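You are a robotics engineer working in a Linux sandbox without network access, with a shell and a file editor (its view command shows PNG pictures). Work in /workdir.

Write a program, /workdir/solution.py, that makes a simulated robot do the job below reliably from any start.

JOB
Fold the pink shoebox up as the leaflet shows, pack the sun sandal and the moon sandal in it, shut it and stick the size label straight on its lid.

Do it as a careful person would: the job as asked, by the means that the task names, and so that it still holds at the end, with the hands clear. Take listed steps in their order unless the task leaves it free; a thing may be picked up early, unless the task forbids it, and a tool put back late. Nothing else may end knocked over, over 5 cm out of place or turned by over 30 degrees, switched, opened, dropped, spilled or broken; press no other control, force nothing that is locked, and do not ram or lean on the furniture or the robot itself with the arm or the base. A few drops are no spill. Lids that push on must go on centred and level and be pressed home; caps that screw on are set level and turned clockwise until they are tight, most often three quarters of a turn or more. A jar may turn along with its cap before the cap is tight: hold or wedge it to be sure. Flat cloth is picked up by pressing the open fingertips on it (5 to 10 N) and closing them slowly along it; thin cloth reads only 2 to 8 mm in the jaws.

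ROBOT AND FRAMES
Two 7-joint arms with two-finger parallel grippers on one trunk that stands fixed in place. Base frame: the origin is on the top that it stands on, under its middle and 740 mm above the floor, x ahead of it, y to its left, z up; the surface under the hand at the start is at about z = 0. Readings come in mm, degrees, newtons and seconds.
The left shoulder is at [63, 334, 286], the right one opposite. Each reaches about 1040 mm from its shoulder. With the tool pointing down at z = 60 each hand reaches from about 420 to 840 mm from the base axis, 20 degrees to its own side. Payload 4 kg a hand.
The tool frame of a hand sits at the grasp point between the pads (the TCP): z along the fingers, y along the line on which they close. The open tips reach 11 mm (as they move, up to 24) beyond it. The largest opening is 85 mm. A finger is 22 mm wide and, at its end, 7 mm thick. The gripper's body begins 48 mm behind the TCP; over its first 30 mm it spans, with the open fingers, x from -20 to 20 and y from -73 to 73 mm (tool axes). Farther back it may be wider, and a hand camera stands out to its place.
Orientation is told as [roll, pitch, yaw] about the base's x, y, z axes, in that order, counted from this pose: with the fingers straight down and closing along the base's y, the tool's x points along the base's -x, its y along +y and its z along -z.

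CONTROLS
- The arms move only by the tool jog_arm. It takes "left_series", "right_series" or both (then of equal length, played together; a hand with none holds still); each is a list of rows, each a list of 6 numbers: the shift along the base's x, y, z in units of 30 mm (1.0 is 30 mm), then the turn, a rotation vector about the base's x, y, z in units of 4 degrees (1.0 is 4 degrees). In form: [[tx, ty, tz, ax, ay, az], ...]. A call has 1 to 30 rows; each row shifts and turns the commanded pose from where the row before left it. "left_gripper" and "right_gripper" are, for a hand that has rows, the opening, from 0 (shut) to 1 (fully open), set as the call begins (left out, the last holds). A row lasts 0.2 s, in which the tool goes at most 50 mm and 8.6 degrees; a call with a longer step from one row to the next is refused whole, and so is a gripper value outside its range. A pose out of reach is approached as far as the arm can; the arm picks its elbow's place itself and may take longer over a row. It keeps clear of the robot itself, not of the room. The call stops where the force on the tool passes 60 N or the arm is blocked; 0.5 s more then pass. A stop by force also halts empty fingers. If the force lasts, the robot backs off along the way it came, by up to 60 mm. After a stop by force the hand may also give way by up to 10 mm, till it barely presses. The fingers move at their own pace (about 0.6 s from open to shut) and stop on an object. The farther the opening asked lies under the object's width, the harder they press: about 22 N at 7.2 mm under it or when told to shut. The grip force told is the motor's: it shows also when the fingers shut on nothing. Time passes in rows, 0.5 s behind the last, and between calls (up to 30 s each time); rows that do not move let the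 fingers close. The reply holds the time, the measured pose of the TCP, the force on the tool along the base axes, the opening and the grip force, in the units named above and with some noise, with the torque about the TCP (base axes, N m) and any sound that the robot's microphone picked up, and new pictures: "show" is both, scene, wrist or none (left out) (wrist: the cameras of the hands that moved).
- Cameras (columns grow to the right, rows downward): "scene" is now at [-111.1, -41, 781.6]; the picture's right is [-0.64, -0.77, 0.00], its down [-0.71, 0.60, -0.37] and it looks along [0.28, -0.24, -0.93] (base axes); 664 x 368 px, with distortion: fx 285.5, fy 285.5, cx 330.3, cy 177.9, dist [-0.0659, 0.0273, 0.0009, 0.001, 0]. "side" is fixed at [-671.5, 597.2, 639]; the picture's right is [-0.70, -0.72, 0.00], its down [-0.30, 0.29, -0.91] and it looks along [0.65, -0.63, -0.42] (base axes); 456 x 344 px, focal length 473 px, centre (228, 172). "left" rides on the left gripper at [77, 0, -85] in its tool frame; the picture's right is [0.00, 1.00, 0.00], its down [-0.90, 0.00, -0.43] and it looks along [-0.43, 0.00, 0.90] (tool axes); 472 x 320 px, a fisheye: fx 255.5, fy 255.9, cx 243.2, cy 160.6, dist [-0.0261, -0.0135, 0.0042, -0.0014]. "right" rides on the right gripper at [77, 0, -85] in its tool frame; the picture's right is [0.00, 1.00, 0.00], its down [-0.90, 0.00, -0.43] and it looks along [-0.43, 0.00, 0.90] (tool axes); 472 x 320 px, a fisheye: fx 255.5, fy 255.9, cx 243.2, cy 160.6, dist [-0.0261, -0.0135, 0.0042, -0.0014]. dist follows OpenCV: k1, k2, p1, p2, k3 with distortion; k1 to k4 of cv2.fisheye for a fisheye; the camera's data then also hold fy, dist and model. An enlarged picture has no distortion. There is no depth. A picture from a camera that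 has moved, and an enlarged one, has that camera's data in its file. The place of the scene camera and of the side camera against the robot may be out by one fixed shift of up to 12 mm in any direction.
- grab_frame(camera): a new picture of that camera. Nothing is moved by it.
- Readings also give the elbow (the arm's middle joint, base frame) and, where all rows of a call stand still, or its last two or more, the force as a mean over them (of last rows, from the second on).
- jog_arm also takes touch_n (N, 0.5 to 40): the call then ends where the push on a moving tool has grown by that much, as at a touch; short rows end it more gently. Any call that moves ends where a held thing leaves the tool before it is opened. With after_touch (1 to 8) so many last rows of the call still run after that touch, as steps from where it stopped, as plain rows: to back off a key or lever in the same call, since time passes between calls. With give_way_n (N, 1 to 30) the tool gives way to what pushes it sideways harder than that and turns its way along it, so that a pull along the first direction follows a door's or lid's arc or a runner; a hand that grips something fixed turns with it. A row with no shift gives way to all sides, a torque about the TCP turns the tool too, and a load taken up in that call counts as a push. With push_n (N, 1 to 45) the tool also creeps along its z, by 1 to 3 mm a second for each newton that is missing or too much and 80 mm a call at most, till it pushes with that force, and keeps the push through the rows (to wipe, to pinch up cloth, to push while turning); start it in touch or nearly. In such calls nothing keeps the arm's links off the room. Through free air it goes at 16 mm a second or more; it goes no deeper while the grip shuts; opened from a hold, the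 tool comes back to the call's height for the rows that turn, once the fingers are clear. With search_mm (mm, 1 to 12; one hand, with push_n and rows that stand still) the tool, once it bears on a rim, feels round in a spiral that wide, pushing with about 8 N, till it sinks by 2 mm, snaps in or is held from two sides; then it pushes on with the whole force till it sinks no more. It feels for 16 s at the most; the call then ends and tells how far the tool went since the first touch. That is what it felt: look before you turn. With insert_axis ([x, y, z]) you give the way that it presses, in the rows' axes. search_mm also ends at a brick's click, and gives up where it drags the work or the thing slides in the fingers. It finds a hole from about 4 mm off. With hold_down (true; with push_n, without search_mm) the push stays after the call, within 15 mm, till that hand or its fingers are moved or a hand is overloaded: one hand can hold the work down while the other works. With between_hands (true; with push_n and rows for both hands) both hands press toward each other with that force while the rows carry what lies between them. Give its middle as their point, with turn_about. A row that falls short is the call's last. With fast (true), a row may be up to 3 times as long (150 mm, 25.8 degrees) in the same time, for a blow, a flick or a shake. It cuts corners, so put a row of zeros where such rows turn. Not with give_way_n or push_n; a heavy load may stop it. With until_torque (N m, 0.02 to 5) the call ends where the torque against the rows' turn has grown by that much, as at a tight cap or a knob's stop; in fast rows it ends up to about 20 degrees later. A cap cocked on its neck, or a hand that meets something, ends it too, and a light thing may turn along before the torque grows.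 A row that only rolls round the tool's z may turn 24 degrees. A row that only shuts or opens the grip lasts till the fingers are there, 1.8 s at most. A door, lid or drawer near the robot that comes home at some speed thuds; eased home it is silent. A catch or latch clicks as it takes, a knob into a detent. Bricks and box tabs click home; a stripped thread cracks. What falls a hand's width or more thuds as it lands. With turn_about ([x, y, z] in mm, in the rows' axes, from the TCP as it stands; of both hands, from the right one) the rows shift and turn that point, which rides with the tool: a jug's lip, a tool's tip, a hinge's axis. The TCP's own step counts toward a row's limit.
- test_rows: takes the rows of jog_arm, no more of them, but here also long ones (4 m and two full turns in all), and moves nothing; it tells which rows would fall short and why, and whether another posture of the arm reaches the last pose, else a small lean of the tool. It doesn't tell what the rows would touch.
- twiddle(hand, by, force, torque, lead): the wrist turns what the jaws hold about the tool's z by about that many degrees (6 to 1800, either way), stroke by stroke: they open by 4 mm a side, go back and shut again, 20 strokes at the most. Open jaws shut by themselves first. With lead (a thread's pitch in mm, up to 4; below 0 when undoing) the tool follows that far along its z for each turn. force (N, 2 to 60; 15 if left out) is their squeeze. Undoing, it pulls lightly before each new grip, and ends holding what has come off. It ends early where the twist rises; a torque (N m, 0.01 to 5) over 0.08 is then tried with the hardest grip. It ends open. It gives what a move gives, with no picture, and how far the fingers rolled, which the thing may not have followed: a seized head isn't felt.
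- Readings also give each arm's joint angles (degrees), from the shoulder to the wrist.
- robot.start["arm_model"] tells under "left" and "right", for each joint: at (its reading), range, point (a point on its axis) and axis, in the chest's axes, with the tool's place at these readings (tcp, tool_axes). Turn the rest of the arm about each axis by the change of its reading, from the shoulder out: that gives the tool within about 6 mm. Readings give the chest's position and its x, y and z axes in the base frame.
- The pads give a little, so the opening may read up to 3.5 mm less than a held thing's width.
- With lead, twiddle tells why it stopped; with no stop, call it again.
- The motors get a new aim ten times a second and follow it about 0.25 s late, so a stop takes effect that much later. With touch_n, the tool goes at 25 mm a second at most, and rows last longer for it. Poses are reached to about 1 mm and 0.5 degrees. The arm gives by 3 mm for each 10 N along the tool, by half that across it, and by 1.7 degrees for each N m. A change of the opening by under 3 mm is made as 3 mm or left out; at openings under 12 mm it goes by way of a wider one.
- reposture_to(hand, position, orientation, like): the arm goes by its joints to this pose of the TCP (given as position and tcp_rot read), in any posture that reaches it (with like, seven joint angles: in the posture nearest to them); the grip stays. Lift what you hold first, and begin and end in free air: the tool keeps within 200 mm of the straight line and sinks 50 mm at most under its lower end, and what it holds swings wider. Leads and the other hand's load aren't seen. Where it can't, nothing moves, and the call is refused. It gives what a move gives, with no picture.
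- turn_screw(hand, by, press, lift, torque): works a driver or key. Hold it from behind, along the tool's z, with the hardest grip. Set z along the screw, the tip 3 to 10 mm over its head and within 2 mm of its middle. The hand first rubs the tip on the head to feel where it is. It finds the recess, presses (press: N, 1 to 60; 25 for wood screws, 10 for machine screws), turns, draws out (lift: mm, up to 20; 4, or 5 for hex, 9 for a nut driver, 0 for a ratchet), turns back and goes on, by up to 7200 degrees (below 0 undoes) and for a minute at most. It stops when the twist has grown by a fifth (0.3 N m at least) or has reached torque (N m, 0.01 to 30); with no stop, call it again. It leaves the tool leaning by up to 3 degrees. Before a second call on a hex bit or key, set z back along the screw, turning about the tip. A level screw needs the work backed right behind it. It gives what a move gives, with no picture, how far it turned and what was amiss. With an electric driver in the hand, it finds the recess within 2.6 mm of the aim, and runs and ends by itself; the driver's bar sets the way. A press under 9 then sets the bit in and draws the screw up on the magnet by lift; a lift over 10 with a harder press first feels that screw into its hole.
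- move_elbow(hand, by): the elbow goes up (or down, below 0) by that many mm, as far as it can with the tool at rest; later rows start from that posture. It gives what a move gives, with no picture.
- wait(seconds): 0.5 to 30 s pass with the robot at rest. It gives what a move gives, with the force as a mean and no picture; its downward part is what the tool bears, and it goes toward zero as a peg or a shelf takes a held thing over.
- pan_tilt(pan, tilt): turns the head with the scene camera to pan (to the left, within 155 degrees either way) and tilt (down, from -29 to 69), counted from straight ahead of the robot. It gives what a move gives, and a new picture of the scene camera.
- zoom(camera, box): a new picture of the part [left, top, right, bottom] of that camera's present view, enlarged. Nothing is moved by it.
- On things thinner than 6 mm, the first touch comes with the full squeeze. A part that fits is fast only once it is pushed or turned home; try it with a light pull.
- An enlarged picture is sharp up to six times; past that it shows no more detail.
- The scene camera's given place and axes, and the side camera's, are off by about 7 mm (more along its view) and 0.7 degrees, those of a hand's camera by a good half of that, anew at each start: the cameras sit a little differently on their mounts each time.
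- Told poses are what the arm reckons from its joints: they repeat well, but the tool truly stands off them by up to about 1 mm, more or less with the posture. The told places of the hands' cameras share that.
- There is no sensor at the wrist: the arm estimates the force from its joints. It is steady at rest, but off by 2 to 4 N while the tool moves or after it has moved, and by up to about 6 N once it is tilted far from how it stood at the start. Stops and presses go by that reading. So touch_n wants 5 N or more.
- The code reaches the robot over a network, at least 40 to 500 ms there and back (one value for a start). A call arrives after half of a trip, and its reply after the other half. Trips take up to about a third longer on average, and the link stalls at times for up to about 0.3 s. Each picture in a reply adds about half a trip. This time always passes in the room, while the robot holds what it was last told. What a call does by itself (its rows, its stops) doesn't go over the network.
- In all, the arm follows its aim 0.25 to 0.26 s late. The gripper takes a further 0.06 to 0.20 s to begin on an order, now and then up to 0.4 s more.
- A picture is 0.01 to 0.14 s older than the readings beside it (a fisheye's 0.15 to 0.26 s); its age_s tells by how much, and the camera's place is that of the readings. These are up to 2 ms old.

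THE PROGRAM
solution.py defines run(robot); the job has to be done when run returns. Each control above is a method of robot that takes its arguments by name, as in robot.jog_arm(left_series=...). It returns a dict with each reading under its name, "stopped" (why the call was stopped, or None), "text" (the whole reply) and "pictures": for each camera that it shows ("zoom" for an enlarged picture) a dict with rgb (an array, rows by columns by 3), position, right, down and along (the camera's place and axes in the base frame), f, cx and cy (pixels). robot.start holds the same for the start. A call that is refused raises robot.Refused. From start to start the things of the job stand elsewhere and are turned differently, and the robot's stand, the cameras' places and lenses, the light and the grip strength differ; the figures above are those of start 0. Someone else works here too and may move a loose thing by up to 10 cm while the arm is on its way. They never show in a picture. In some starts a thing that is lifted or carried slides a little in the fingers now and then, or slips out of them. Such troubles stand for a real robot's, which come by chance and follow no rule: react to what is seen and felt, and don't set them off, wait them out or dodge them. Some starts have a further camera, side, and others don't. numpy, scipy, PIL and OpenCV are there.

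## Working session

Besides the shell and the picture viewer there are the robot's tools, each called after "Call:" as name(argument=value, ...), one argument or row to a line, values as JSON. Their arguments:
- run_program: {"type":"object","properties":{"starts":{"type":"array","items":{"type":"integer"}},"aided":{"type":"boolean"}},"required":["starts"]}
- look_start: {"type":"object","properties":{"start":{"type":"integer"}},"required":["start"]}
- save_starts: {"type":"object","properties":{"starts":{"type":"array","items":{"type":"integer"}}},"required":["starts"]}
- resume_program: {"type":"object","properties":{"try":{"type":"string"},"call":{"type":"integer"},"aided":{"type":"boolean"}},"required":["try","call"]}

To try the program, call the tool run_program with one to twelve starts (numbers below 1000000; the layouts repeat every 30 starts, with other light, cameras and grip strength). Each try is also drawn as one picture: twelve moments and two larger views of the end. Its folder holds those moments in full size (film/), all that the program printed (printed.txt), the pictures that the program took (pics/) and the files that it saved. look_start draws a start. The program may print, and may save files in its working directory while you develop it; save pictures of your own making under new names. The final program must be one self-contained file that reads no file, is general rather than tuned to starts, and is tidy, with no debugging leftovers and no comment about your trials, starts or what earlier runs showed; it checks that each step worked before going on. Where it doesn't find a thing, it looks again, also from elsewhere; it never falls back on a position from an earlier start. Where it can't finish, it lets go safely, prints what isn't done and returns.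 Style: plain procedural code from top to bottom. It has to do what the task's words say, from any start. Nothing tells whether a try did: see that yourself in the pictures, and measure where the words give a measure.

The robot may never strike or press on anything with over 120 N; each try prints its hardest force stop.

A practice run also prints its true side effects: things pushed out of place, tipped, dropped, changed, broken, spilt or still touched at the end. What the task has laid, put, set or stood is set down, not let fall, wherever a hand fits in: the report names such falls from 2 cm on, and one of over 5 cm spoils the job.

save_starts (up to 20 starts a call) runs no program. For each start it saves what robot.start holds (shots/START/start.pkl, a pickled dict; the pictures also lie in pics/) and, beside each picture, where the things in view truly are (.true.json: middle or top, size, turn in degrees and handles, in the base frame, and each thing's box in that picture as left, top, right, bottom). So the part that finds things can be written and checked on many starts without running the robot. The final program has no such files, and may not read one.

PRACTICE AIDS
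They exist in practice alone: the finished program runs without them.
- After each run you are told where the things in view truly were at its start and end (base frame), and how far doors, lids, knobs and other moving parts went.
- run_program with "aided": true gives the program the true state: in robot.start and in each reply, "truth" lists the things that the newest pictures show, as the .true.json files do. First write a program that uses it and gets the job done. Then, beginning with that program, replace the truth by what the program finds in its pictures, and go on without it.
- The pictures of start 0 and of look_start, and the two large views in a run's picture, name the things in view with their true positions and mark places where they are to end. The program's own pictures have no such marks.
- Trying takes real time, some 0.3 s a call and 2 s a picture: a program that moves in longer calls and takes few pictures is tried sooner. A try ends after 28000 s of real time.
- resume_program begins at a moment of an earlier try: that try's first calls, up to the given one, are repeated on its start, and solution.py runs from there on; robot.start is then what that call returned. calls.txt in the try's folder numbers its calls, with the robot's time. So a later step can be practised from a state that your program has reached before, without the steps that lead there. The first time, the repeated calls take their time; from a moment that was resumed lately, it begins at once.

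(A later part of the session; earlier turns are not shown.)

```bash
cd /workdir; cat > summ.py <<'E'
import json,pickle,glob
import numpy as np
from PIL import Image
names=set()
for s in range(30):
    d=pickle.load(open(f'shots/{s}/start.pkl','rb'))
    th={}
    for f in glob.glob(f'shots/{s}/pics/*.true.json'):
        for t in json.load(open(f))['things']:
            th[t['name']]=t
    names|=set(th)
    print(s,'chest',d['chest position'],'L',d['left_position'],'R',d['right_position'], 'sh',d['arm_model']['left']['point'][0],d['arm_model']['right']['point'][0], d['head pan, tilt'], d['pictures']['scene']['position'], list(d['pictures']))
    for n in ['pink shoebox','pink shoebox lid','sun sandal','moon sandal','size label','label feeder','leaflet']:
        if n in th: print('    ',n,th[n].get('centre'),th[n].get('size'),th[n].get('yaw'),th[n].get('pivot'))
print(names)
ims=[np.array(Image.open(f'shots/{s}/pics/000_scene.png').convert('RGB')) for s in range(30)]
for k in range(0,30,12):
    l=ims[k:k+12]
    while len(l)%3: l.append(l[0]*0)
    Image.fromarray(np.vstack([np.hstack(l[i:i+3]) for i in range(0,len(l),3)])).save(f'pics/m{k}.png')
E
python3 summ.py
```

```text
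0 chest [0.1, 0.0, 285.7] L [374.4, -35.5, 267.8] R [446.7, -486.5, 297.5] sh [60.0, 330.0, -128.3] [60.0, -330.0, -128.3] [-39.9, 68.4] [-111.1  -41.   781.6] ['scene', 'right', 'left', 'side']
     pink shoebox [16.0, -159.0, 1.0] [176.0, 120.0, 2.0] -90.0 None
     pink shoebox lid [203.0, -159.0, 1.0] None None [144.0, -159.0, 1.0]
     sun sandal [286.0, 121.0, 14.0] [49.0, 128.0, 28.0] 87.0 None
     moon sandal [219.0, 12.0, 14.0] [49.0, 128.0, 28.0] 88.0 None
     size label [193.0, -541.0, 75.0] [92.0, 92.0, 0.0] -59.0 None
     label feeder [224.0, -522.0, 38.0] [120.0, 118.0, 75.0] -59.0 None
     leaflet [510.0, -146.0, 133.0] [420.0, 193.0, 265.0] -89.0 None
1 chest [0.2, 0.2, 285.7] L [452.5, -80.9, 345.4] R [377.0, -507.1, 344.8] sh [60.0, 330.0, -128.3] [60.0, -330.0, -128.3] [-43.1, 64.3] [-108.7  -48.   786.3] ['scene', 'right', 'left', 'side']
     pink shoebox [233.0, -439.0, 1.0] [176.0, 120.0, 2.0] -37.0 None
     sun sandal [34.0, -117.0, 14.0] [49.0, 128.0, 28.0] -53.0 None
     moon sandal [160.0, -142.0, 14.0] [49.0, 128.0, 28.0] -43.0 None
     size label [514.0, -546.0, 75.0] [92.0, 92.0, 0.0] -55.0 None
     label feeder [545.0, -525.0, 38.0] [120.0, 118.0, 75.0] -55.0 None
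     leaflet [502.0, -64.0, 133.0] [420.0, 193.0, 265.0] -51.0 None
2 chest [0.0, -0.0, 285.9] L [479.7, 536.7, 251.1] R [372.3, 54.4, 298.1] sh [60.0, 330.0, -128.3] [60.0, -330.0, -128.3] [21.7, 68.8] [-101.2   23.3  781.2] ['scene', 'right', 'left', 'side']
     pink shoebox [19.0, 177.0, 1.0] [176.0, 120.0, 2.0] -95.0 None
     pink shoebox lid [206.0, 162.0, 1.0] None None [147.0, 167.0, 1.0]
     sun sandal [319.0, 433.0, 14.0] [49.0, 128.0, 28.0] -133.0 None
     moon sandal [257.0, 274.0, 16.0] [49.0, 128.0, 28.0] -85.0 None
     size label [246.0, -160.0, 75.0] [92.0, 92.0, 0.0] -112.0 None
     label feeder [280.0, -175.0, 38.0] [120.0, 118.0, 75.0] -112.0 None
     leaflet [499.0, -9.0, 133.0] [420.0, 193.0, 265.0] -90.0 None
3 chest [0.2, 0.1, 285.6] L [172.7, 660.6, 311.9] R [370.5, 61.0, 304.7] sh [60.0, 330.0, -128.3] [60.0, -330.0, -128.3] [33.5, 63.0] [-99.7  40.  788. ] ['scene', 'right', 'left', 'side']
     pink shoebox [306.0, 490.0, 1.0] [176.0, 120.0, 2.0] 173.0 None
     pink shoebox lid [282.0, 304.0, 1.0] None None [290.0, 363.0, 1.0]
     sun sandal [332.0, 55.0, 14.0] [49.0, 128.0, 28.0] -19.0 None
     moon sandal [38.0, 145.0, 14.0] [49.0, 128.0, 28.0] -13.0 None
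     size label [299.0, 723.0, 75.0] [92.0, 92.0, 0.0] 101.0 None
     label feeder [263.0, 716.0, 38.0] [120.0, 118.0, 75.0] 101.0 None
4 chest [-0.1, 0.1, 285.6] L [537.8, -78.0, 305.0] R [370.7, -555.3, 243.7] sh [60.0, 330.0, -128.3] [60.0, -330.0, -128.3] [-12.3, 69.2] [-99.  -13.3 780.6] ['scene', 'right', 'left', 'side']
     pink shoebox [44.0, -161.0, 1.0] [176.0, 120.0, 2.0] -97.0 None
     pink shoebox lid [230.0, -184.0, 1.0] None None [171.0, -177.0, 1.0]
     sun sandal [218.0, 209.0, 14.0] [49.0, 128.0, 28.0] 67.0 None
     moon sandal [238.0, 77.0, 14.0] [49.0, 128.0, 28.0] -104.0 None
     size label [269.0, -348.0, 75.0] [92.0, 92.0, 0.0] -100.0 None
     label feeder [306.0, -354.0, 38.0] [120.0, 118.0, 75.0] -100.0 None
     leaflet [497.0, -59.0, 133.0] [420.0, 193.0, 265.0] -91.0 None
5 chest [-0.2, -0.1, 285.6] L [450.1, -91.6, 256.5] R [433.0, -453.7, 343.5] sh [60.0, 330.0, -128.3] [60.0, -330.0, -128.3] [-43.2, 54.6] [-98.6 -57.6 799.5] ['scene', 'right', 'left', 'side']
     pink shoebox [270.0, -400.0, 1.0] [176.0, 120.0, 2.0] -24.0 None
     pink shoebox lid [346.0, -229.0, 1.0] None None [322.0, -283.0, 1.0]
     sun sandal [291.0, -60.0, 14.0] [49.0, 128.0, 28.0] 99.0 None
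     moon sandal [152.0, -174.0, 14.0] [49.0, 128.0, 28.0] -40.0 None
     size label [596.0, -519.0, 75.0] [92.0, 92.0, 0.0] -71.0 None
     leaflet [611.0, -85.0, 133.0] [420.0, 193.0, 265.0] -48.0 None
6 chest [-0.1, 0.2, 285.9] L [452.3, -81.8, 314.7] R [407.4, -476.8, 282.1] sh [60.0, 330.0, -128.3] [60.0, -330.0, -128.3] [-23.0, 60.1] [-89.5 -30.  791.8] ['scene', 'right', 'left', 'side']
     pink shoebox [267.0, -380.0, 1.0] [176.0, 120.0, 2.0] -58.0 None
     pink shoebox lid [425.0, -280.0, 1.0] None None [376.0, -311.0, 1.0]
     sun sandal [166.0, -23.0, 14.0] [49.0, 128.0, 28.0] -90.0 None
     moon sandal [269.0, -95.0, 14.0] [49.0, 128.0, 28.0] -52.0 None
     size label [531.0, -489.0, 75.0] [92.0, 92.0, 0.0] -70.0 None
     label feeder [565.0, -477.0, 38.0] [120.0, 118.0, 75.0] -70.0 None
     leaflet [573.0, -82.0, 133.0] [420.0, 193.0, 265.0] -49.0 None
7 chest [-0.1, -0.0, 285.6] L [544.1, -3.1, 319.6] R [398.9, -495.3, 290.9] sh [60.0, 330.0, -128.3] [60.0, -330.0, -128.3] [-26.3, 68.8] [-103.3  -28.1  781.2] ['scene', 'right', 'left', 'side']
     pink shoebox [23.0, -157.0, 1.0] [176.0, 120.0, 2.0] -90.0 None
     sun sandal [202.0, 158.0, 14.0] [49.0, 128.0, 28.0] -129.0 None
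     moon sandal [236.0, 27.0, 14.0] [49.0, 128.0, 28.0] -74.0 None
     size label [227.0, -425.0, 75.0] [92.0, 92.0, 0.0] -96.0 None
     label feeder [264.0, -428.0, 38.0] [120.0, 118.0, 75.0] -96.0 None
     leaflet [451.0, -245.0, 133.0] [420.0, 193.0, 265.0] -92.0 None
8 chest [-0.1, -0.2, 285.7] L [535.7, -88.9, 253.3] R [437.8, -493.5, 339.0] sh [60.0, 330.0, -128.3] [60.0, -330.0, -128.3] [-47.8, 58.8] [-107.3  -58.1  793.6] ['scene', 'right', 'left', 'side']
     pink shoebox [244.0, -376.0, 1.0] [176.0, 120.0, 2.0] -43.0 None
     pink shoebox lid [372.0, -239.0, 1.0] None None [332.0, -282.0, 1.0]
     sun sandal [72.0, -157.0, 14.0] [49.0, 128.0, 28.0] 119.0 None
     moon sandal [296.0, -62.0, 14.0] [49.0, 128.0, 28.0] 22.0 None
     size label [593.0, -443.0, 75.0] [92.0, 92.0, 0.0] -71.0 None
     label feeder [628.0, -431.0, 38.0] [120.0, 118.0, 75.0] -71.0 None
     leaflet [630.0, -143.0, 133.0] [420.0, 193.0, 265.0] -45.0 None
9 chest [-0.0, 0.0, 285.6] L [427.5, 552.6, 331.2] R [375.9, 21.0, 277.3] sh [60.0, 330.0, -128.3] [60.0, -330.0, -128.3] [43.6, 64.5] [-109.3   48.2  786. ] ['scene', 'right', 'left', 'side']
     pink shoebox [325.0, 481.0, 1.0] [176.0, 120.0, 2.0] 93.0 None
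     sun sandal [117.0, 98.0, 14.0] [49.0, 128.0, 28.0] 53.0 None
     moon sandal [283.0, 156.0, 14.0] [49.0, 128.0, 28.0] 85.0 None
     size label [150.0, 672.0, 75.0] [92.0, 92.0, 0.0] 66.0 None
10 chest [-0.1, -0.0, 285.9] L [373.8, -43.4, 265.2] R [405.1, -479.1, 340.7] sh [60.0, 330.0, -128.3] [60.0, -330.0, -128.3] [-22.5, 55.9] [-83.9 -31.6 797.5] ['scene', 'right', 'left', 'side']
     pink shoebox [336.0, -360.0, 1.0] [176.0, 120.0, 2.0] -71.0 None
     sun sandal [224.0, -129.0, 16.0] [49.0, 128.0, 28.0] 10.0 None
     moon sandal [276.0, 27.0, 14.0] [49.0, 128.0, 28.0] 128.0 None
     size label [593.0, -558.0, 75.0] [92.0, 92.0, 0.0] -20.0 None
     leaflet [635.0, -95.0, 133.0] [420.0, 193.0, 265.0] -45.0 None
11 chest [-0.1, -0.0, 285.8] L [374.8, -24.9, 255.7] R [409.5, -632.1, 247.3] sh [60.0, 330.0, -128.3] [60.0, -330.0, -128.3] [-33.6, 56.3] [-91.7 -45.4 797.1] ['scene', 'right', 'left', 'side']
     pink shoebox [222.0, -447.0, 1.0] [176.0, 120.0, 2.0] -62.0 None
     pink shoebox lid [387.0, -360.0, 1.0] None None [335.0, -387.0, 1.0]
     sun sandal [147.0, -103.0, 14.0] [49.0, 128.0, 28.0] 67.0 None
     moon sandal [288.0, -156.0, 14.0] [49.0, 128.0, 28.0] -68.0 None
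     size label [574.0, -636.0, 75.0] [92.0, 92.0, 0.0] -21.0 None
     label feeder [588.0, -602.0, 38.0] [120.0, 118.0, 75.0] -21.0 None
     leaflet [637.0, -205.0, 133.0] [420.0, 193.0, 265.0] -40.0 None
12 chest [-0.1, -0.2, 285.7] L [541.6, -45.3, 299.0] R [479.9, -506.8, 256.5] sh [60.0, 330.0, -128.3] [60.0, -330.0, -128.3] [-6.4, 58.5] [-81.6  -8.8 794. ] ['scene', 'right', 'left', 'side']
     pink shoebox [276.0, -386.0, 1.0] [176.0, 120.0, 2.0] -43.0 None
     pink shoebox lid [402.0, -249.0, 1.0] None None [363.0, -292.0, 1.0]
     sun sandal [135.0, -88.0, 14.0] [49.0, 128.0, 28.0] -71.0 None
     moon sandal [258.0, -136.0, 14.0] [49.0, 128.0, 28.0] -36.0 None
     size label [622.0, -477.0, 75.0] [92.0, 92.0, 0.0] -37.0 None
     label feeder [644.0, -447.0, 38.0] [120.0, 118.0, 75.0] -37.0 None
     leaflet [568.0, -64.0, 133.0] [420.0, 193.0, 265.0] -38.0 None
13 chest [0.0, -0.0, 285.8] L [540.5, -54.5, 318.4] R [450.2, -553.2, 300.0] sh [60.0, 330.0, -128.3] [60.0, -330.0, -128.3] [-60.1, 68.2] [-128.   -55.7  781.8] ['scene', 'right', 'left', 'side']
     pink shoebox [221.0, -433.0, 1.0] [176.0, 120.0, 2.0] -38.0 None
     sun sandal [144.0, -37.0, 14.0] [49.0, 128.0, 28.0] -3.0 None
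     moon sandal [283.0, -123.0, 14.0] [49.0, 128.0, 28.0] -48.0 None
     size label [527.0, -488.0, 75.0] [92.0, 92.0, 0.0] -68.0 None
     label feeder [562.0, -474.0, 38.0] [120.0, 118.0, 75.0] -68.0 None
     leaflet [538.0, -18.0, 133.0] [420.0, 193.0, 265.0] -48.0 None
14 chest [0.2, 0.1, 285.7] L [372.5, -52.8, 280.1] R [370.7, -483.7, 318.1] sh [60.0, 330.0, -128.3] [60.0, -330.0, -128.3] [-34.5, 62.8] [-100.2  -41.2  788.3] ['scene', 'right', 'left', 'side']
     pink shoebox [23.0, -167.0, 1.0] [176.0, 120.0, 2.0] -79.0 None
     pink shoebox lid [206.0, -131.0, 1.0] None None [148.0, -142.0, 1.0]
     sun sandal [179.0, 212.0, 14.0] [49.0, 128.0, 28.0] -102.0 None
     moon sandal [263.0, 18.0, 15.0] [49.0, 128.0, 28.0] -1.0 None
     size label [243.0, -504.0, 75.0] [92.0, 92.0, 0.0] -115.0 None
     label feeder [276.0, -519.0, 38.0] [120.0, 118.0, 75.0] -115.0 None
     leaflet [494.0, -195.0, 133.0] [420.0, 193.0, 265.0] -80.0 None
15 chest [-0.1, -0.0, 285.9] L [373.1, -47.5, 247.9] R [398.8, -511.7, 332.7] sh [60.0, 330.0, -128.3] [60.0, -330.0, -128.3] [-19.8, 58.6] [-85.9 -26.7 793.8] ['scene', 'right', 'left', 'side']
     pink shoebox [253.0, -443.0, 1.0] [176.0, 120.0, 2.0] -64.0 None
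     pink shoebox lid [421.0, -361.0, 1.0] None None [368.0, -387.0, 1.0]
     sun sandal [180.0, -43.0, 14.0] [49.0, 128.0, 28.0] 132.0 None
     moon sandal [274.0, -121.0, 14.0] [49.0, 128.0, 28.0] -37.0 None
     size label [558.0, -561.0, 75.0] [92.0, 92.0, 0.0] -21.0 None
     label feeder [572.0, -526.0, 38.0] [120.0, 118.0, 75.0] -21.0 None
     leaflet [507.0, -31.0, 133.0] [420.0, 193.0, 265.0] -32.0 None
16 chest [-0.2, 0.0, 285.6] L [421.4, 463.8, 258.6] R [376.1, 18.5, 291.9] sh [60.0, 330.0, -128.3] [60.0, -330.0, -128.3] [9.5, 69.9] [-99.6  10.1 779.9] ['scene', 'right', 'left', 'side']
     pink shoebox [39.0, 157.0, 1.0] [176.0, 120.0, 2.0] -99.0 None
     pink shoebox lid [223.0, 126.0, 1.0] None None [165.0, 136.0, 1.0]
     sun sandal [220.0, 491.0, 14.0] [49.0, 128.0, 28.0] 103.0 None
     moon sandal [282.0, 280.0, 15.0] [49.0, 128.0, 28.0] 62.0 None
     size label [239.0, -215.0, 75.0] [92.0, 92.0, 0.0] -95.0 None
     label feeder [276.0, -218.0, 38.0] [120.0, 118.0, 75.0] -95.0 None
     leaflet [516.0, -33.0, 133.0] [420.0, 193.0, 265.0] -91.0 None
17 chest [-0.2, -0.1, 285.7] L [374.0, -45.0, 336.3] R [435.3, -451.1, 330.5] sh [60.0, 330.0, -128.3] [60.0, -330.0, -128.3] [-26.0, 59.9] [-91.  -33.8 792. ] ['scene', 'right', 'left', 'side']
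     pink shoebox [277.0, -442.0, 1.0] [176.0, 120.0, 2.0] -62.0 None
     pink shoebox lid [442.0, -353.0, 1.0] None None [390.0, -381.0, 1.0]
     sun sandal [114.0, -77.0, 14.0] [49.0, 128.0, 28.0] -150.0 None
     moon sandal [330.0, -90.0, 14.0] [49.0, 128.0, 28.0] -68.0 None
     size label [628.0, -440.0, 75.0] [92.0, 92.0, 0.0] -30.0 None
     label feeder [646.0, -408.0, 38.0] [120.0, 118.0, 75.0] -30.0 None
     leaflet [580.0, -61.0, 133.0] [420.0, 193.0, 265.0] -49.0 None
18 chest [0.1, -0.1, 285.9] L [375.9, -26.3, 245.2] R [422.6, -438.0, 326.4] sh [60.0, 330.0, -128.3] [60.0, -330.0, -128.3] [-19.8, 59.4] [-87.  -26.3 792.8] ['scene', 'right', 'left', 'side']
     pink shoebox [309.0, -377.0, 1.0] [176.0, 120.0, 2.0] -57.0 None
     sun sandal [133.0, -79.0, 14.0] [49.0, 128.0, 28.0] -15.0 None
     moon sandal [326.0, -89.0, 14.0] [49.0, 128.0, 28.0] 117.0 None
     size label [634.0, -456.0, 75.0] [92.0, 92.0, 0.0] -13.0 None
     leaflet [645.0, -117.0, 133.0] [420.0, 193.0, 265.0] -42.0 None
19 chest [-0.0, -0.0, 285.7] L [389.3, 491.5, 336.7] R [452.5, 86.0, 260.9] sh [60.0, 330.0, -128.3] [60.0, -330.0, -128.3] [31.4, 60.8] [-95.5  39.3 790.8] ['scene', 'right', 'left', 'side']
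     pink shoebox [404.0, 389.0, 1.0] [176.0, 120.0, 2.0] 93.0 None
     sun sandal [189.0, 113.0, 14.0] [49.0, 128.0, 28.0] -178.0 None
     moon sandal [121.0, 232.0, 14.0] [49.0, 128.0, 28.0] 103.0 None
     size label [164.0, 675.0, 75.0] [92.0, 92.0, 0.0] 61.0 None
20 chest [-0.1, -0.1, 285.9] L [469.2, 587.1, 268.5] R [370.3, 66.7, 240.1] sh [60.0, 330.0, -128.3] [60.0, -330.0, -128.3] [41.4, 64.6] [-107.6   46.2  786. ] ['scene', 'right', 'left', 'side']
     pink shoebox [344.0, 413.0, 1.0] [176.0, 120.0, 2.0] 122.0 None
     sun sandal [191.0, 250.0, 16.0] [49.0, 128.0, 28.0] 178.0 None
     moon sandal [247.0, 136.0, 14.0] [49.0, 128.0, 28.0] -94.0 None
     size label [176.0, 833.0, 75.0] [92.0, 92.0, 0.0] 75.0 None
21 chest [-0.0, 0.0, 285.8] L [373.9, -40.8, 280.7] R [426.3, -620.0, 251.7] sh [60.0, 330.0, -128.3] [60.0, -330.0, -128.3] [-48.4, 54.1] [-103.6  -63.5  800.3] ['scene', 'right', 'left', 'side']
     pink shoebox [274.0, -510.0, 1.0] [176.0, 120.0, 2.0] -23.0 None
     sun sandal [221.0, -121.0, 14.0] [49.0, 128.0, 28.0] -36.0 None
     moon sandal [305.0, -189.0, 14.0] [49.0, 128.0, 28.0] -63.0 None
     size label [578.0, -505.0, 75.0] [92.0, 92.0, 0.0] -46.0 None
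     label feeder [605.0, -479.0, 38.0] [120.0, 118.0, 75.0] -46.0 None
     leaflet [594.0, -126.0, 133.0] [420.0, 193.0, 265.0] -45.0 None
22 chest [-0.1, 0.2, 285.8] L [389.9, 490.9, 318.1] R [373.7, 40.0, 244.1] sh [60.0, 330.0, -128.3] [60.0, -330.0, -128.3] [10.8, 67.7] [-96.3  12.1 782.3] ['scene', 'right', 'left', 'side']
     pink shoebox [62.0, 167.0, 1.0] [176.0, 120.0, 2.0] -99.0 None
     pink shoebox lid [247.0, 139.0, 1.0] None None [189.0, 148.0, 1.0]
     sun sandal [251.0, 448.0, 14.0] [49.0, 128.0, 28.0] -160.0 None
     moon sandal [253.0, 266.0, 16.0] [49.0, 128.0, 28.0] -112.0 None
     size label [248.0, -201.0, 75.0] [92.0, 92.0, 0.0] -89.0 None
     label feeder [285.0, -201.0, 38.0] [120.0, 118.0, 75.0] -89.0 None
     leaflet [508.0, 163.0, 133.0] [420.0, 193.0, 265.0] -89.0 None
23 chest [0.2, -0.1, 285.8] L [375.9, -12.0, 256.1] R [474.2, -584.6, 258.2] sh [60.0, 330.0, -128.3] [60.0, -330.0, -128.3] [-18.3, 57.7] [-84.1 -25.2 795. ] ['scene', 'right', 'left', 'side']
     pink shoebox [243.0, -413.0, 1.0] [176.0, 120.0, 2.0] -68.0 None
     pink shoebox lid [416.0, -342.0, 1.0] None None [361.0, -365.0, 1.0]
     sun sandal [117.0, -133.0, 14.0] [49.0, 128.0, 28.0] 51.0 None
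     moon sandal [283.0, -184.0, 14.0] [49.0, 128.0, 28.0] -49.0 None
     size label [585.0, -531.0, 75.0] [92.0, 92.0, 0.0] -26.0 None
     label feeder [601.0, -497.0, 38.0] [120.0, 118.0, 75.0] -26.0 None
     leaflet [612.0, -141.0, 133.0] [420.0, 193.0, 265.0] -44.0 None
24 chest [-0.2, -0.1, 285.7] L [539.0, -68.4, 286.3] R [392.6, -488.4, 322.6] sh [60.0, 330.0, -128.3] [60.0, -330.0, -128.3] [-29.8, 54.1] [-86.3 -42.2 800.3] ['scene', 'right', 'left', 'side']
     pink shoebox [291.0, -396.0, 1.0] [176.0, 120.0, 2.0] -75.0 None
     pink shoebox lid [471.0, -347.0, 1.0] None None [414.0, -362.0, 1.0]
     sun sandal [183.0, -39.0, 14.0] [49.0, 128.0, 28.0] 145.0 None
     moon sandal [272.0, -112.0, 14.0] [49.0, 128.0, 28.0] -48.0 None
     size label [571.0, -471.0, 75.0] [92.0, 92.0, 0.0] -79.0 None
     label feeder [607.0, -463.0, 38.0] [120.0, 118.0, 75.0] -79.0 None
     leaflet [590.0, -79.0, 133.0] [420.0, 193.0, 265.0] -50.0 None
25 chest [0.1, 0.2, 285.9] L [542.6, -28.8, 296.2] R [434.8, -509.7, 242.9] sh [60.0, 330.0, -128.3] [60.0, -330.0, -128.3] [-36.3, 56.9] [-94.7 -47.9 796.1] ['scene', 'right', 'left', 'side']
     pink shoebox [244.0, -413.0, 1.0] [176.0, 120.0, 2.0] -60.0 None
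     pink shoebox lid [406.0, -320.0, 1.0] None None [355.0, -350.0, 1.0]
     sun sandal [121.0, -31.0, 14.0] [49.0, 128.0, 28.0] -62.0 None
     moon sandal [216.0, -117.0, 14.0] [49.0, 128.0, 28.0] -43.0 None
     size label [498.0, -583.0, 75.0] [92.0, 92.0, 0.0] -29.0 None
     label feeder [515.0, -551.0, 38.0] [120.0, 118.0, 75.0] -29.0 None
     leaflet [462.0, 0.0, 133.0] [420.0, 193.0, 265.0] -46.0 None
26 chest [0.1, -0.1, 285.8] L [543.2, -10.6, 310.3] R [431.4, -525.7, 325.5] sh [60.0, 330.0, -128.3] [60.0, -330.0, -128.3] [-63.0, 62.1] [-126.5  -65.6  789.2] ['scene', 'right', 'left', 'side']
     pink shoebox [309.0, -462.0, 1.0] [176.0, 120.0, 2.0] -36.0 None
     pink shoebox lid [419.0, -311.0, 1.0] None None [384.0, -358.0, 1.0]
     sun sandal [84.0, -144.0, 14.0] [49.0, 128.0, 28.0] 38.0 None
     moon sandal [296.0, -164.0, 14.0] [49.0, 128.0, 28.0] -46.0 None
     size label [617.0, -558.0, 75.0] [92.0, 92.0, 0.0] -42.0 None
     label feeder [641.0, -531.0, 38.0] [120.0, 118.0, 75.0] -42.0 None
     leaflet [673.0, -236.0, 133.0] [420.0, 193.0, 265.0] -40.0 None
27 chest [0.2, 0.2, 285.8] L [376.4, -4.0, 270.1] R [467.3, -599.3, 258.8] sh [60.0, 330.0, -128.3] [60.0, -330.0, -128.3] [-38.1, 63.9] [-104.2  -43.8  786.9] ['scene', 'right', 'left', 'side']
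     pink shoebox [276.0, -404.0, 1.0] [176.0, 120.0, 2.0] -50.0 None
     sun sandal [196.0, -34.0, 14.0] [49.0, 128.0, 28.0] 132.0 None
     moon sandal [251.0, -152.0, 14.0] [49.0, 128.0, 28.0] -51.0 None
     size label [562.0, -539.0, 75.0] [92.0, 92.0, 0.0] -13.0 None
     label feeder [570.0, -503.0, 38.0] [120.0, 118.0, 75.0] -13.0 None
     leaflet [642.0, -146.0, 133.0] [420.0, 193.0, 265.0] -48.0 None
28 chest [0.0, -0.0, 285.9] L [375.5, -16.3, 237.6] R [452.3, -472.0, 279.1] sh [60.0, 330.0, -128.3] [60.0, -330.0, -128.3] [-37.6, 58.4] [-97.4 -48.2 794.1] ['scene', 'right', 'left', 'side']
     pink shoebox [255.0, -417.0, 1.0] [176.0, 120.0, 2.0] -46.0 None
     pink shoebox lid [390.0, -287.0, 1.0] None None [347.0, -328.0, 1.0]
     sun sandal [106.0, -81.0, 14.0] [49.0, 128.0, 28.0] -150.0 None
     moon sandal [265.0, -157.0, 14.0] [49.0, 128.0, 28.0] -27.0 None
     size label [585.0, -625.0, 75.0] [92.0, 92.0, 0.0] -32.0 None
     label feeder [605.0, -594.0, 38.0] [120.0, 118.0, 75.0] -32.0 None
     leaflet [522.0, -106.0, 133.0] [420.0, 193.0, 265.0] -42.0 None
29 chest [-0.0, 0.1, 285.8] L [538.5, -71.6, 311.0] R [427.3, -619.8, 254.3] sh [60.0, 330.0, -128.3] [60.0, -330.0, -128.3] [-9.1, 62.6] [-88.1 -11.6 788.4] ['scene', 'right', 'left', 'side']
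     pink shoebox [303.0, -364.0, 1.0] [176.0, 120.0, 2.0] -51.0 None
     pink shoebox lid [449.0, -247.0, 1.0] None None [403.0, -284.0, 1.0]
     sun sandal [109.0, -98.0, 14.0] [49.0, 128.0, 28.0] -32.0 None
     moon sandal [282.0, -125.0, 14.0] [49.0, 128.0, 28.0] -40.0 None
     size label [600.0, -501.0, 75.0] [92.0, 92.0, 0.0] -37.0 None
     label feeder [622.0, -472.0, 38.0] [120.0, 118.0, 75.0] -37.0 None
     leaflet [594.0, -73.0, 133.0] [420.0, 193.0, 265.0] -50.0 None
{'pink shoebox right lid wing', 'pink shoebox left front ear', 'sun sandal', 'size label', 'pink shoebox lid', 'pink shoebox right back ear', 'pink shoebox right wall top', 'heel tip carton', 'pink shoebox left lid wing', 'pink shoebox right inner wall', 'pink shoebox right outer wall', 'leaflet', 'pink shoebox left wall top', 'pink shoebox right front ear', 'pink shoebox inside', 'label feeder', 'pink shoebox left inner wall', 'pink shoebox back wall', 'pink shoebox left back ear', 'pink shoebox front wall', 'moon sandal', 'pink shoebox', 'sample box lid', 'pink shoebox tuck flap', 'pink shoebox left outer wall', 'orange t-shirt'}
```

View /workdir/pics/m0.png

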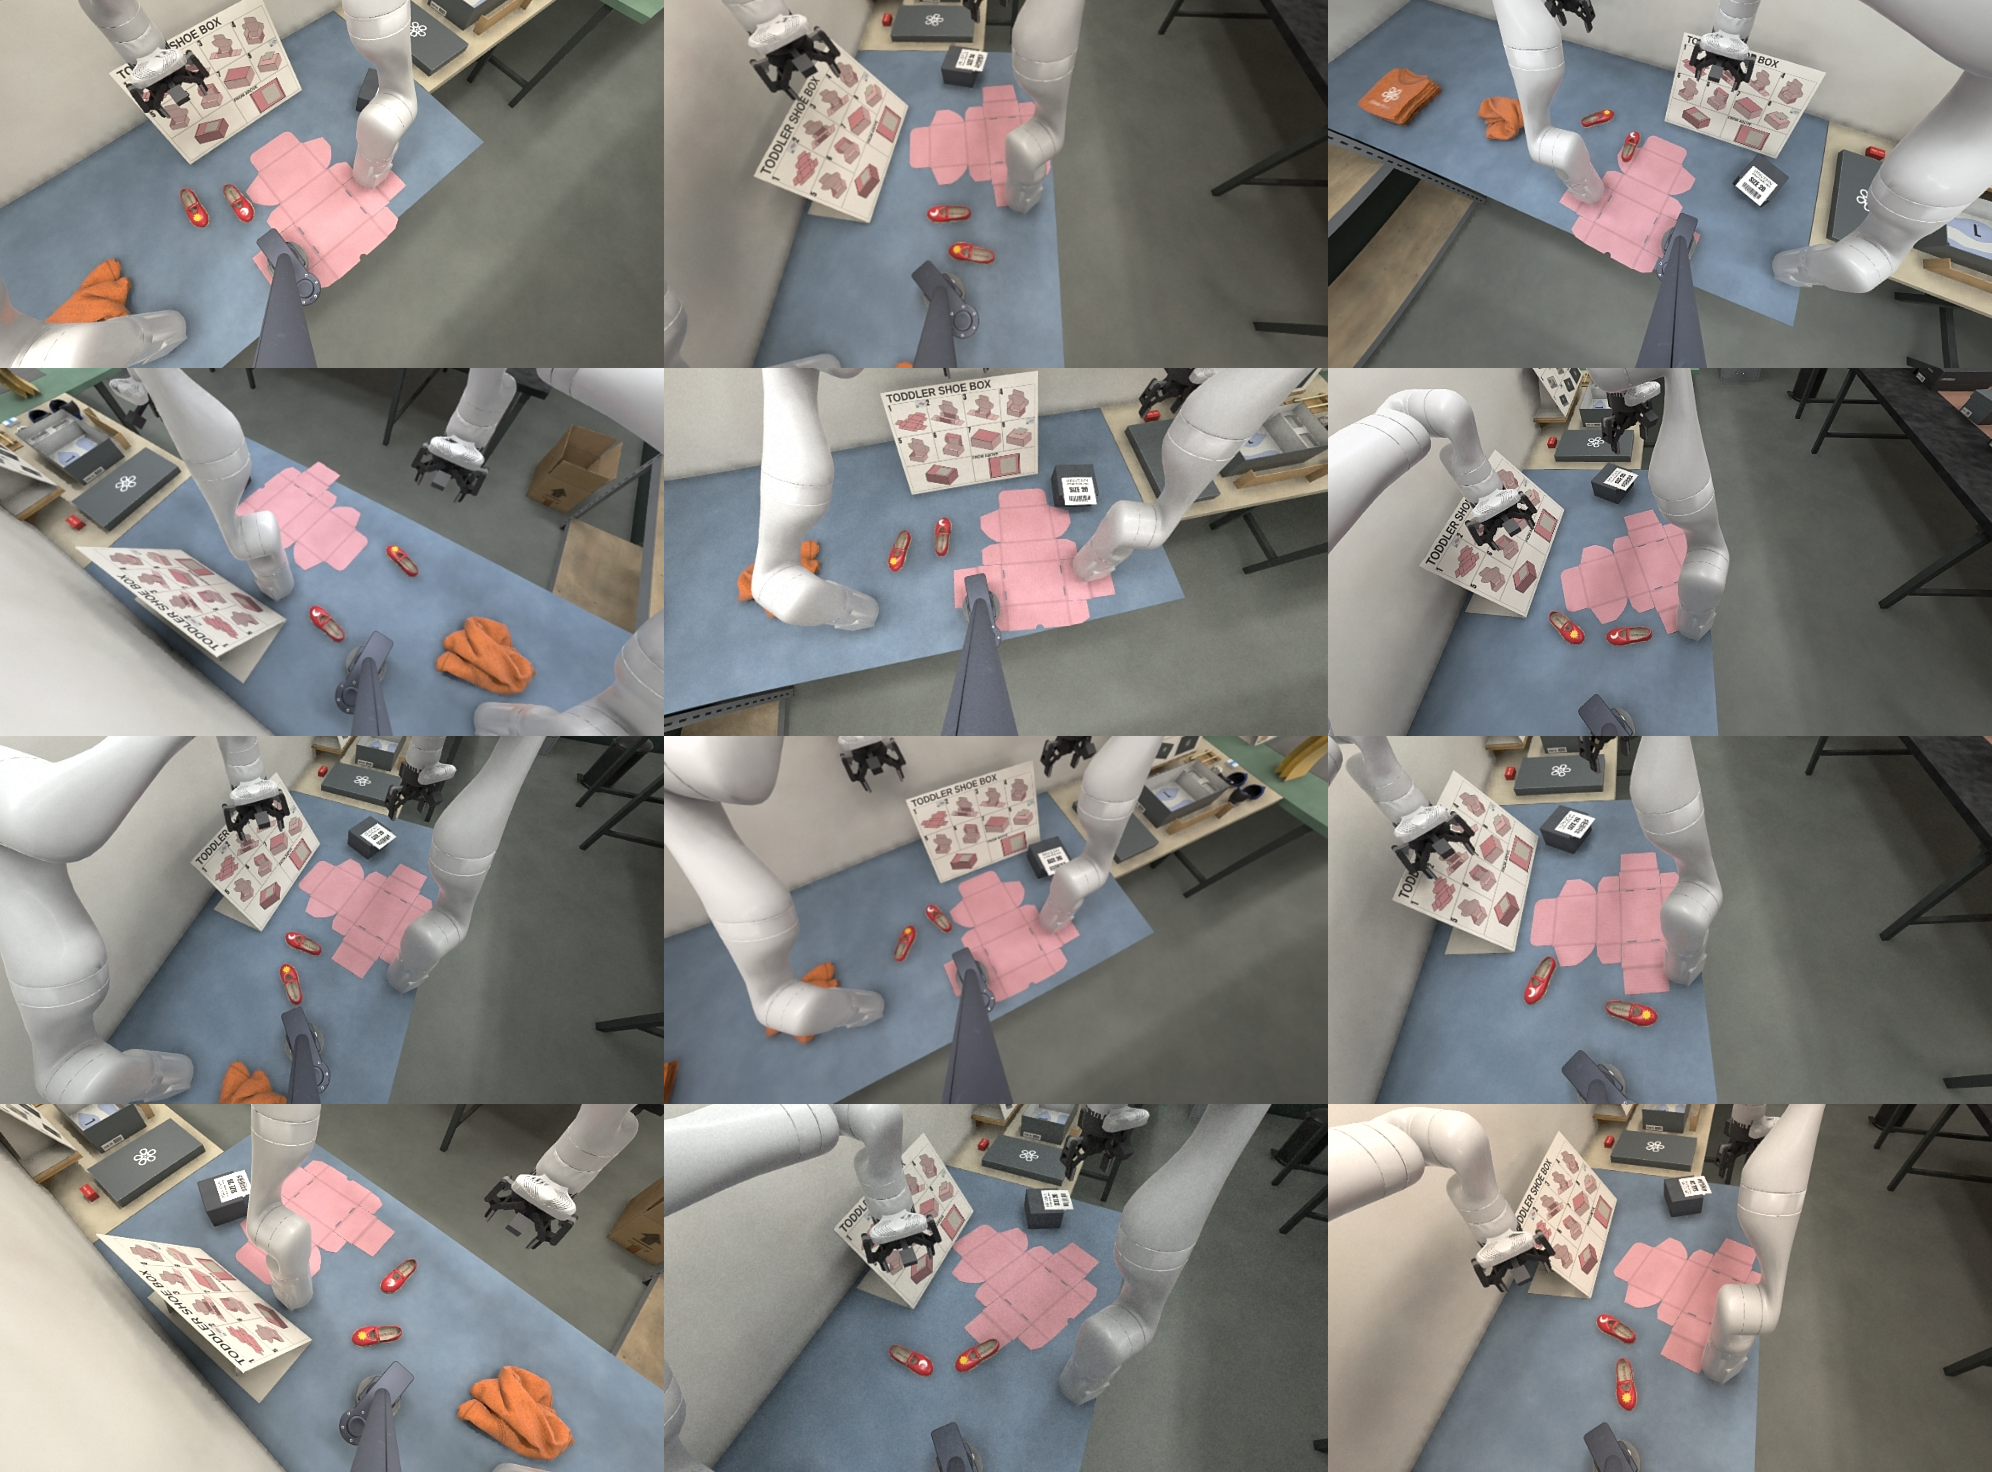

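```bash
cd /workdir; cat > solution.py <<'E'
import numpy as np, json
from PIL import Image
def run(robot):
    def z(cam, box, name):
        r = robot.zoom(camera=cam, box=box)
        p = r['pictures']['zoom']
        print({k:(v if k!='rgb' else v.shape) for k,v in p.items()})
        Image.fromarray(p['rgb']).save(name+'.png')
        return r
    z('scene',[210,0,385,130],'leaf')
    z('scene',[215,28,300,98],'leaf1')
    z('scene',[295,18,380,88],'leaf2')
    z('scene',[240,75,380,130],'leaf3')
    r=z('scene',[280,110,460,270],'blank')
    print(json.dumps(r.get('truth')))
    z('scene',[380,85,445,150],'label')
    z('scene',[215,140,300,210],'sandals')
    z('side',[150,150,350,300],'side')
    print([a for a in dir(robot) if not a.startswith('_')])
E
```

```text
(no output)
```

Call:
run_program(
  starts=[4],
  aided=true,
)

```text
start 4: the program ran to its end; ended at 4 s after 8 calls; force stops 0; side effects: none; picture: runs/003_start4/film.png
truly, at the start (base frame, mm): pink shoebox middle [44.0, -161.0, 1.0], turned -97.0 degrees; sun sandal middle [218.0, 209.0, 14.0], turned 67.0 degrees; pink shoebox inside top [48.0, -161.0, 2.0], turned -97.0 degrees; moon sandal middle [238.0, 77.0, 14.0], turned -104.0 degrees; size label middle [269.0, -348.0, 75.0], turned -100.0 degrees; leaflet middle [497.0, -59.0, 133.0], turned -91.0 degrees; sample box lid middle [353.0, -725.0, 16.0], turned 0.0 degrees; label feeder middle [306.0, -354.0, 38.0], turned -100.0 degrees; heel tip carton middle [558.0, -750.0, 12.0], turned -180.0 degrees; pink shoebox right lid wing middle [218.0, -289.0, 1.0], turned to 0.0 degrees (shut 90.0, open 0.0); pink shoebox tuck flap middle [319.0, -195.0, 1.0], turned to -0.0 degrees (shut 90.0, open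 0.0); pink shoebox left lid wing middle [244.0, -79.0, 1.0], turned to 0.0 degrees (shut 90.0, open 0.0); pink shoebox right back ear middle [122.0, -284.0, 1.0], turned to 0.0 degrees (shut 90.0, open 0.0); pink shoebox lid middle [230.0, -184.0, 1.0], turned to -0.0 degrees (shut 90.0, open 0.0)
truly, at the end (base frame, mm): pink shoebox middle [44.0, -161.0, 1.0], turned -97.0 degrees; sun sandal middle [218.0, 209.0, 14.0], turned 67.0 degrees; pink shoebox inside top [48.0, -161.0, 2.0], turned -97.0 degrees; moon sandal middle [238.0, 77.0, 14.0], turned -104.0 degrees; size label middle [269.0, -348.0, 75.0], turned -100.0 degrees; leaflet middle [497.0, -59.0, 133.0], turned -91.0 degrees; sample box lid middle [353.0, -725.0, 16.0], turned 0.0 degrees; label feeder middle [306.0, -354.0, 38.0], turned -100.0 degrees; heel tip carton middle [558.0, -750.0, 12.0], turned -180.0 degrees; pink shoebox right lid wing middle [218.0, -289.0, 1.0], turned to 0.0 degrees (shut 90.0, open 0.0); pink shoebox tuck flap middle [319.0, -195.0, 1.0], turned to -0.0 degrees (shut 90.0, open 0.0); pink shoebox left lid wing middle [244.0, -79.0, 1.0], turned to 0.0 degrees (shut 90.0, open 0.0); pink shoebox right back ear middle [122.0, -284.0, 1.0], turned to 0.0 degrees (shut 90.0, open 0.0); pink shoebox lid middle [230.0, -184.0, 1.0], turned to -0.0 degrees (shut 90.0, open 0.0)
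truly, parts that move: pink shoebox right lid wing turns from 90 (shut) to 0 (open) degrees: 0 at the start, 0 to 0 on the way, 0 at the end; pink shoebox tuck flap turns from 90 (shut) to 0 (open) degrees: -0 at the start, -0 to -0 on the way, -0 at the end; pink shoebox left lid wing turns from 90 (shut) to 0 (open) degrees: 0 at the start, 0 to 0 on the way, 0 at the end; pink shoebox right back ear turns from 90 (shut) to 0 (open) degrees: 0 at the start, 0 to 0 on the way, 0 at the end; pink shoebox lid turns from 90 (shut) to 0 (open) degrees: -0 at the start, -0 to -0 on the way, -0 at the end
75.0], "size": [92.0, 92.0, 0.0], "yaw": -100.0, "tilt": 0, "foot_top_z": [74.0, 76.0]}, {"name": "leaflet", "centre": [497.0, -59.0, 133.0], "size": [420.0, 193.0, 265.0], "yaw": -91.0, "tilt": 0, "foot_top_z": [0.0, 265.0]}, {"name": "sample box lid", "centre": [353.0, -725.0, 16.0], "size": [325.0, 193.0, 32.0], "yaw": 0.0, "tilt": 0, "foot_top_z": [0.0, 32.0]}, {"name": "label feeder", "centre": [306.0, -354.0, 38.0], "size": [120.0, 118.0, 75.0], "yaw": -100.0, "tilt": 0, "foot_top_z": [0.0, 75.0]}, {"name": "heel tip carton", "centre": [558.0, -750.0, 12.0], "size": [30.0, 52.0, 24.0], "yaw": -180.0, "tilt": 0, "foot_top_z": [0.0, 24.0]}, {"name": "pink shoebox right lid wing", "centre": [218.0, -289.0, 1.0], "handles": [[226.0, -317.0, 1.0]], "moves": "turns", "axis": [-0.99, 0.12, 0.0], "pivot": [219.0, -263.0, 1.0], "now": 0.0, "shut_open": [90.0, 0.0]}, {"name": "pink shoebox tuck flap", "centre": [319.0, -195.0, 1.0], "handles": [[342.0, -198.0, 1.0]], "moves": "turns", "axis": [-0.12, -0.99, 0.0], "pivot": [288.0, -191.0, 1.0], "now": -0.0, "shut_open": [90.0, 0.0]}, {"name": "pink shoebox left lid wing", "centre": [244.0, -79.0, 1.0], "handles": [[259.0, -55.0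, 1.0]], "moves": "turns", "axis": [0.99, -0.12, 0.0], "pivot": [239.0, -104.0, 1.0], "now": 0.0, "shut_open": [90.0, 0.0]}, {"name": "pink shoebox right back ear", "centre": [122.0, -284.0, 1.0], "handles": [[115.0, -305.0, 1.0]], "moves": "turns", "axis": [-0.99, 0.12, 0.0], "pivot": [127.0, -258.0, 1.0], "now": 0.0, "shut_open": [90.0, 0.0]}, {"name": "pink shoebox lid", "centre": [230.0, -184.0, 1.0], "moves": "turns", "axis": [-0.12, -0.99, 0.0], "pivot": [171.0, -177.0, 1.0], "now": -0.0, "shut_open": [90.0, 0.0]}]
{'position': array([-99. , -13.3, 780.6]), 'right': array([-0.2128, -0.9771,  0.    ]), 'down': array([-0.9136,  0.199 , -0.3545]), 'along': array([ 0.3464, -0.0754, -0.935 ]), 'f': 1524.8, 'cx': -130.9, 'cy': 526.1, 'age_s': 0.015, 'rgb': (370, 664, 3)}
{'position': array([-99. , -13.3, 780.6]), 'right': array([-0.2128, -0.9771,  0.    ]), 'down': array([-0.9136,  0.199 , -0.3545]), 'along': array([ 0.3464, -0.0754, -0.935 ]), 'f': 1430.9, 'cx': 716.1, 'cy': 200.7, 'age_s': 0.027, 'rgb': (370, 664, 3)}
{'position': array([342.5, 685.1, 430.2]), 'right': array([-0.9674,  0.2534,  0.    ]), 'down': array([ 0.0968,  0.3695, -0.9242]), 'along': array([-0.2342, -0.894 , -0.3819]), 'f': 971.3, 'cx': 177.8, 'cy': 51.2, 'age_s': 0.037, 'rgb': (344, 456, 3)}
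['Refused', 'start']
```

```bash
cd /workdir; ls -R runs/003_start4 | head -50; cd runs/003_start4; python3 -c "
from PIL import Image
import numpy as np
l=[np.array(Image.open(n+'.png')) for n in ['leaf','leaf1','leaf2','leaf3','label','sandals']]
print([a.shape for a in l])
l=[a[:368] for a in l]
Image.fromarray(np.vstack([np.hstack(l[i:i+2]) for i in (0,2,4)])).save('/workdir/pics/a.png')"
```

```text
runs/003_start4:
blank.png
calls.txt
film
film.png
label.png
leaf.png
leaf1.png
leaf2.png
leaf3.png
pics
printed.txt
sandals.png
side.png
solution.py

runs/003_start4/film:
00_0s.png
01_0s.png
02_0s.png
03_0s.png
04_0s.png
05_0s.png
06_4s.png
07_4s.png
08_4s.png
09_4s.png
10_4s.png
11_4s.png

runs/003_start4/pics:
000_left.json
000_left.png
000_right.json
000_right.png
000_scene.json
000_scene.png
000_side.json
000_side.png
001_zoom.json
001_zoom.png
002_zoom.json
002_zoom.png
003_zoom.json
003_zoom.png
004_zoom.json
004_zoom.png
005_zoom.json
005_zoom.png
006_zoom.json
[(370, 664, 3), (370, 664, 3), (370, 664, 3), (370, 664, 3), (370, 664, 3), (370, 664, 3)]
```

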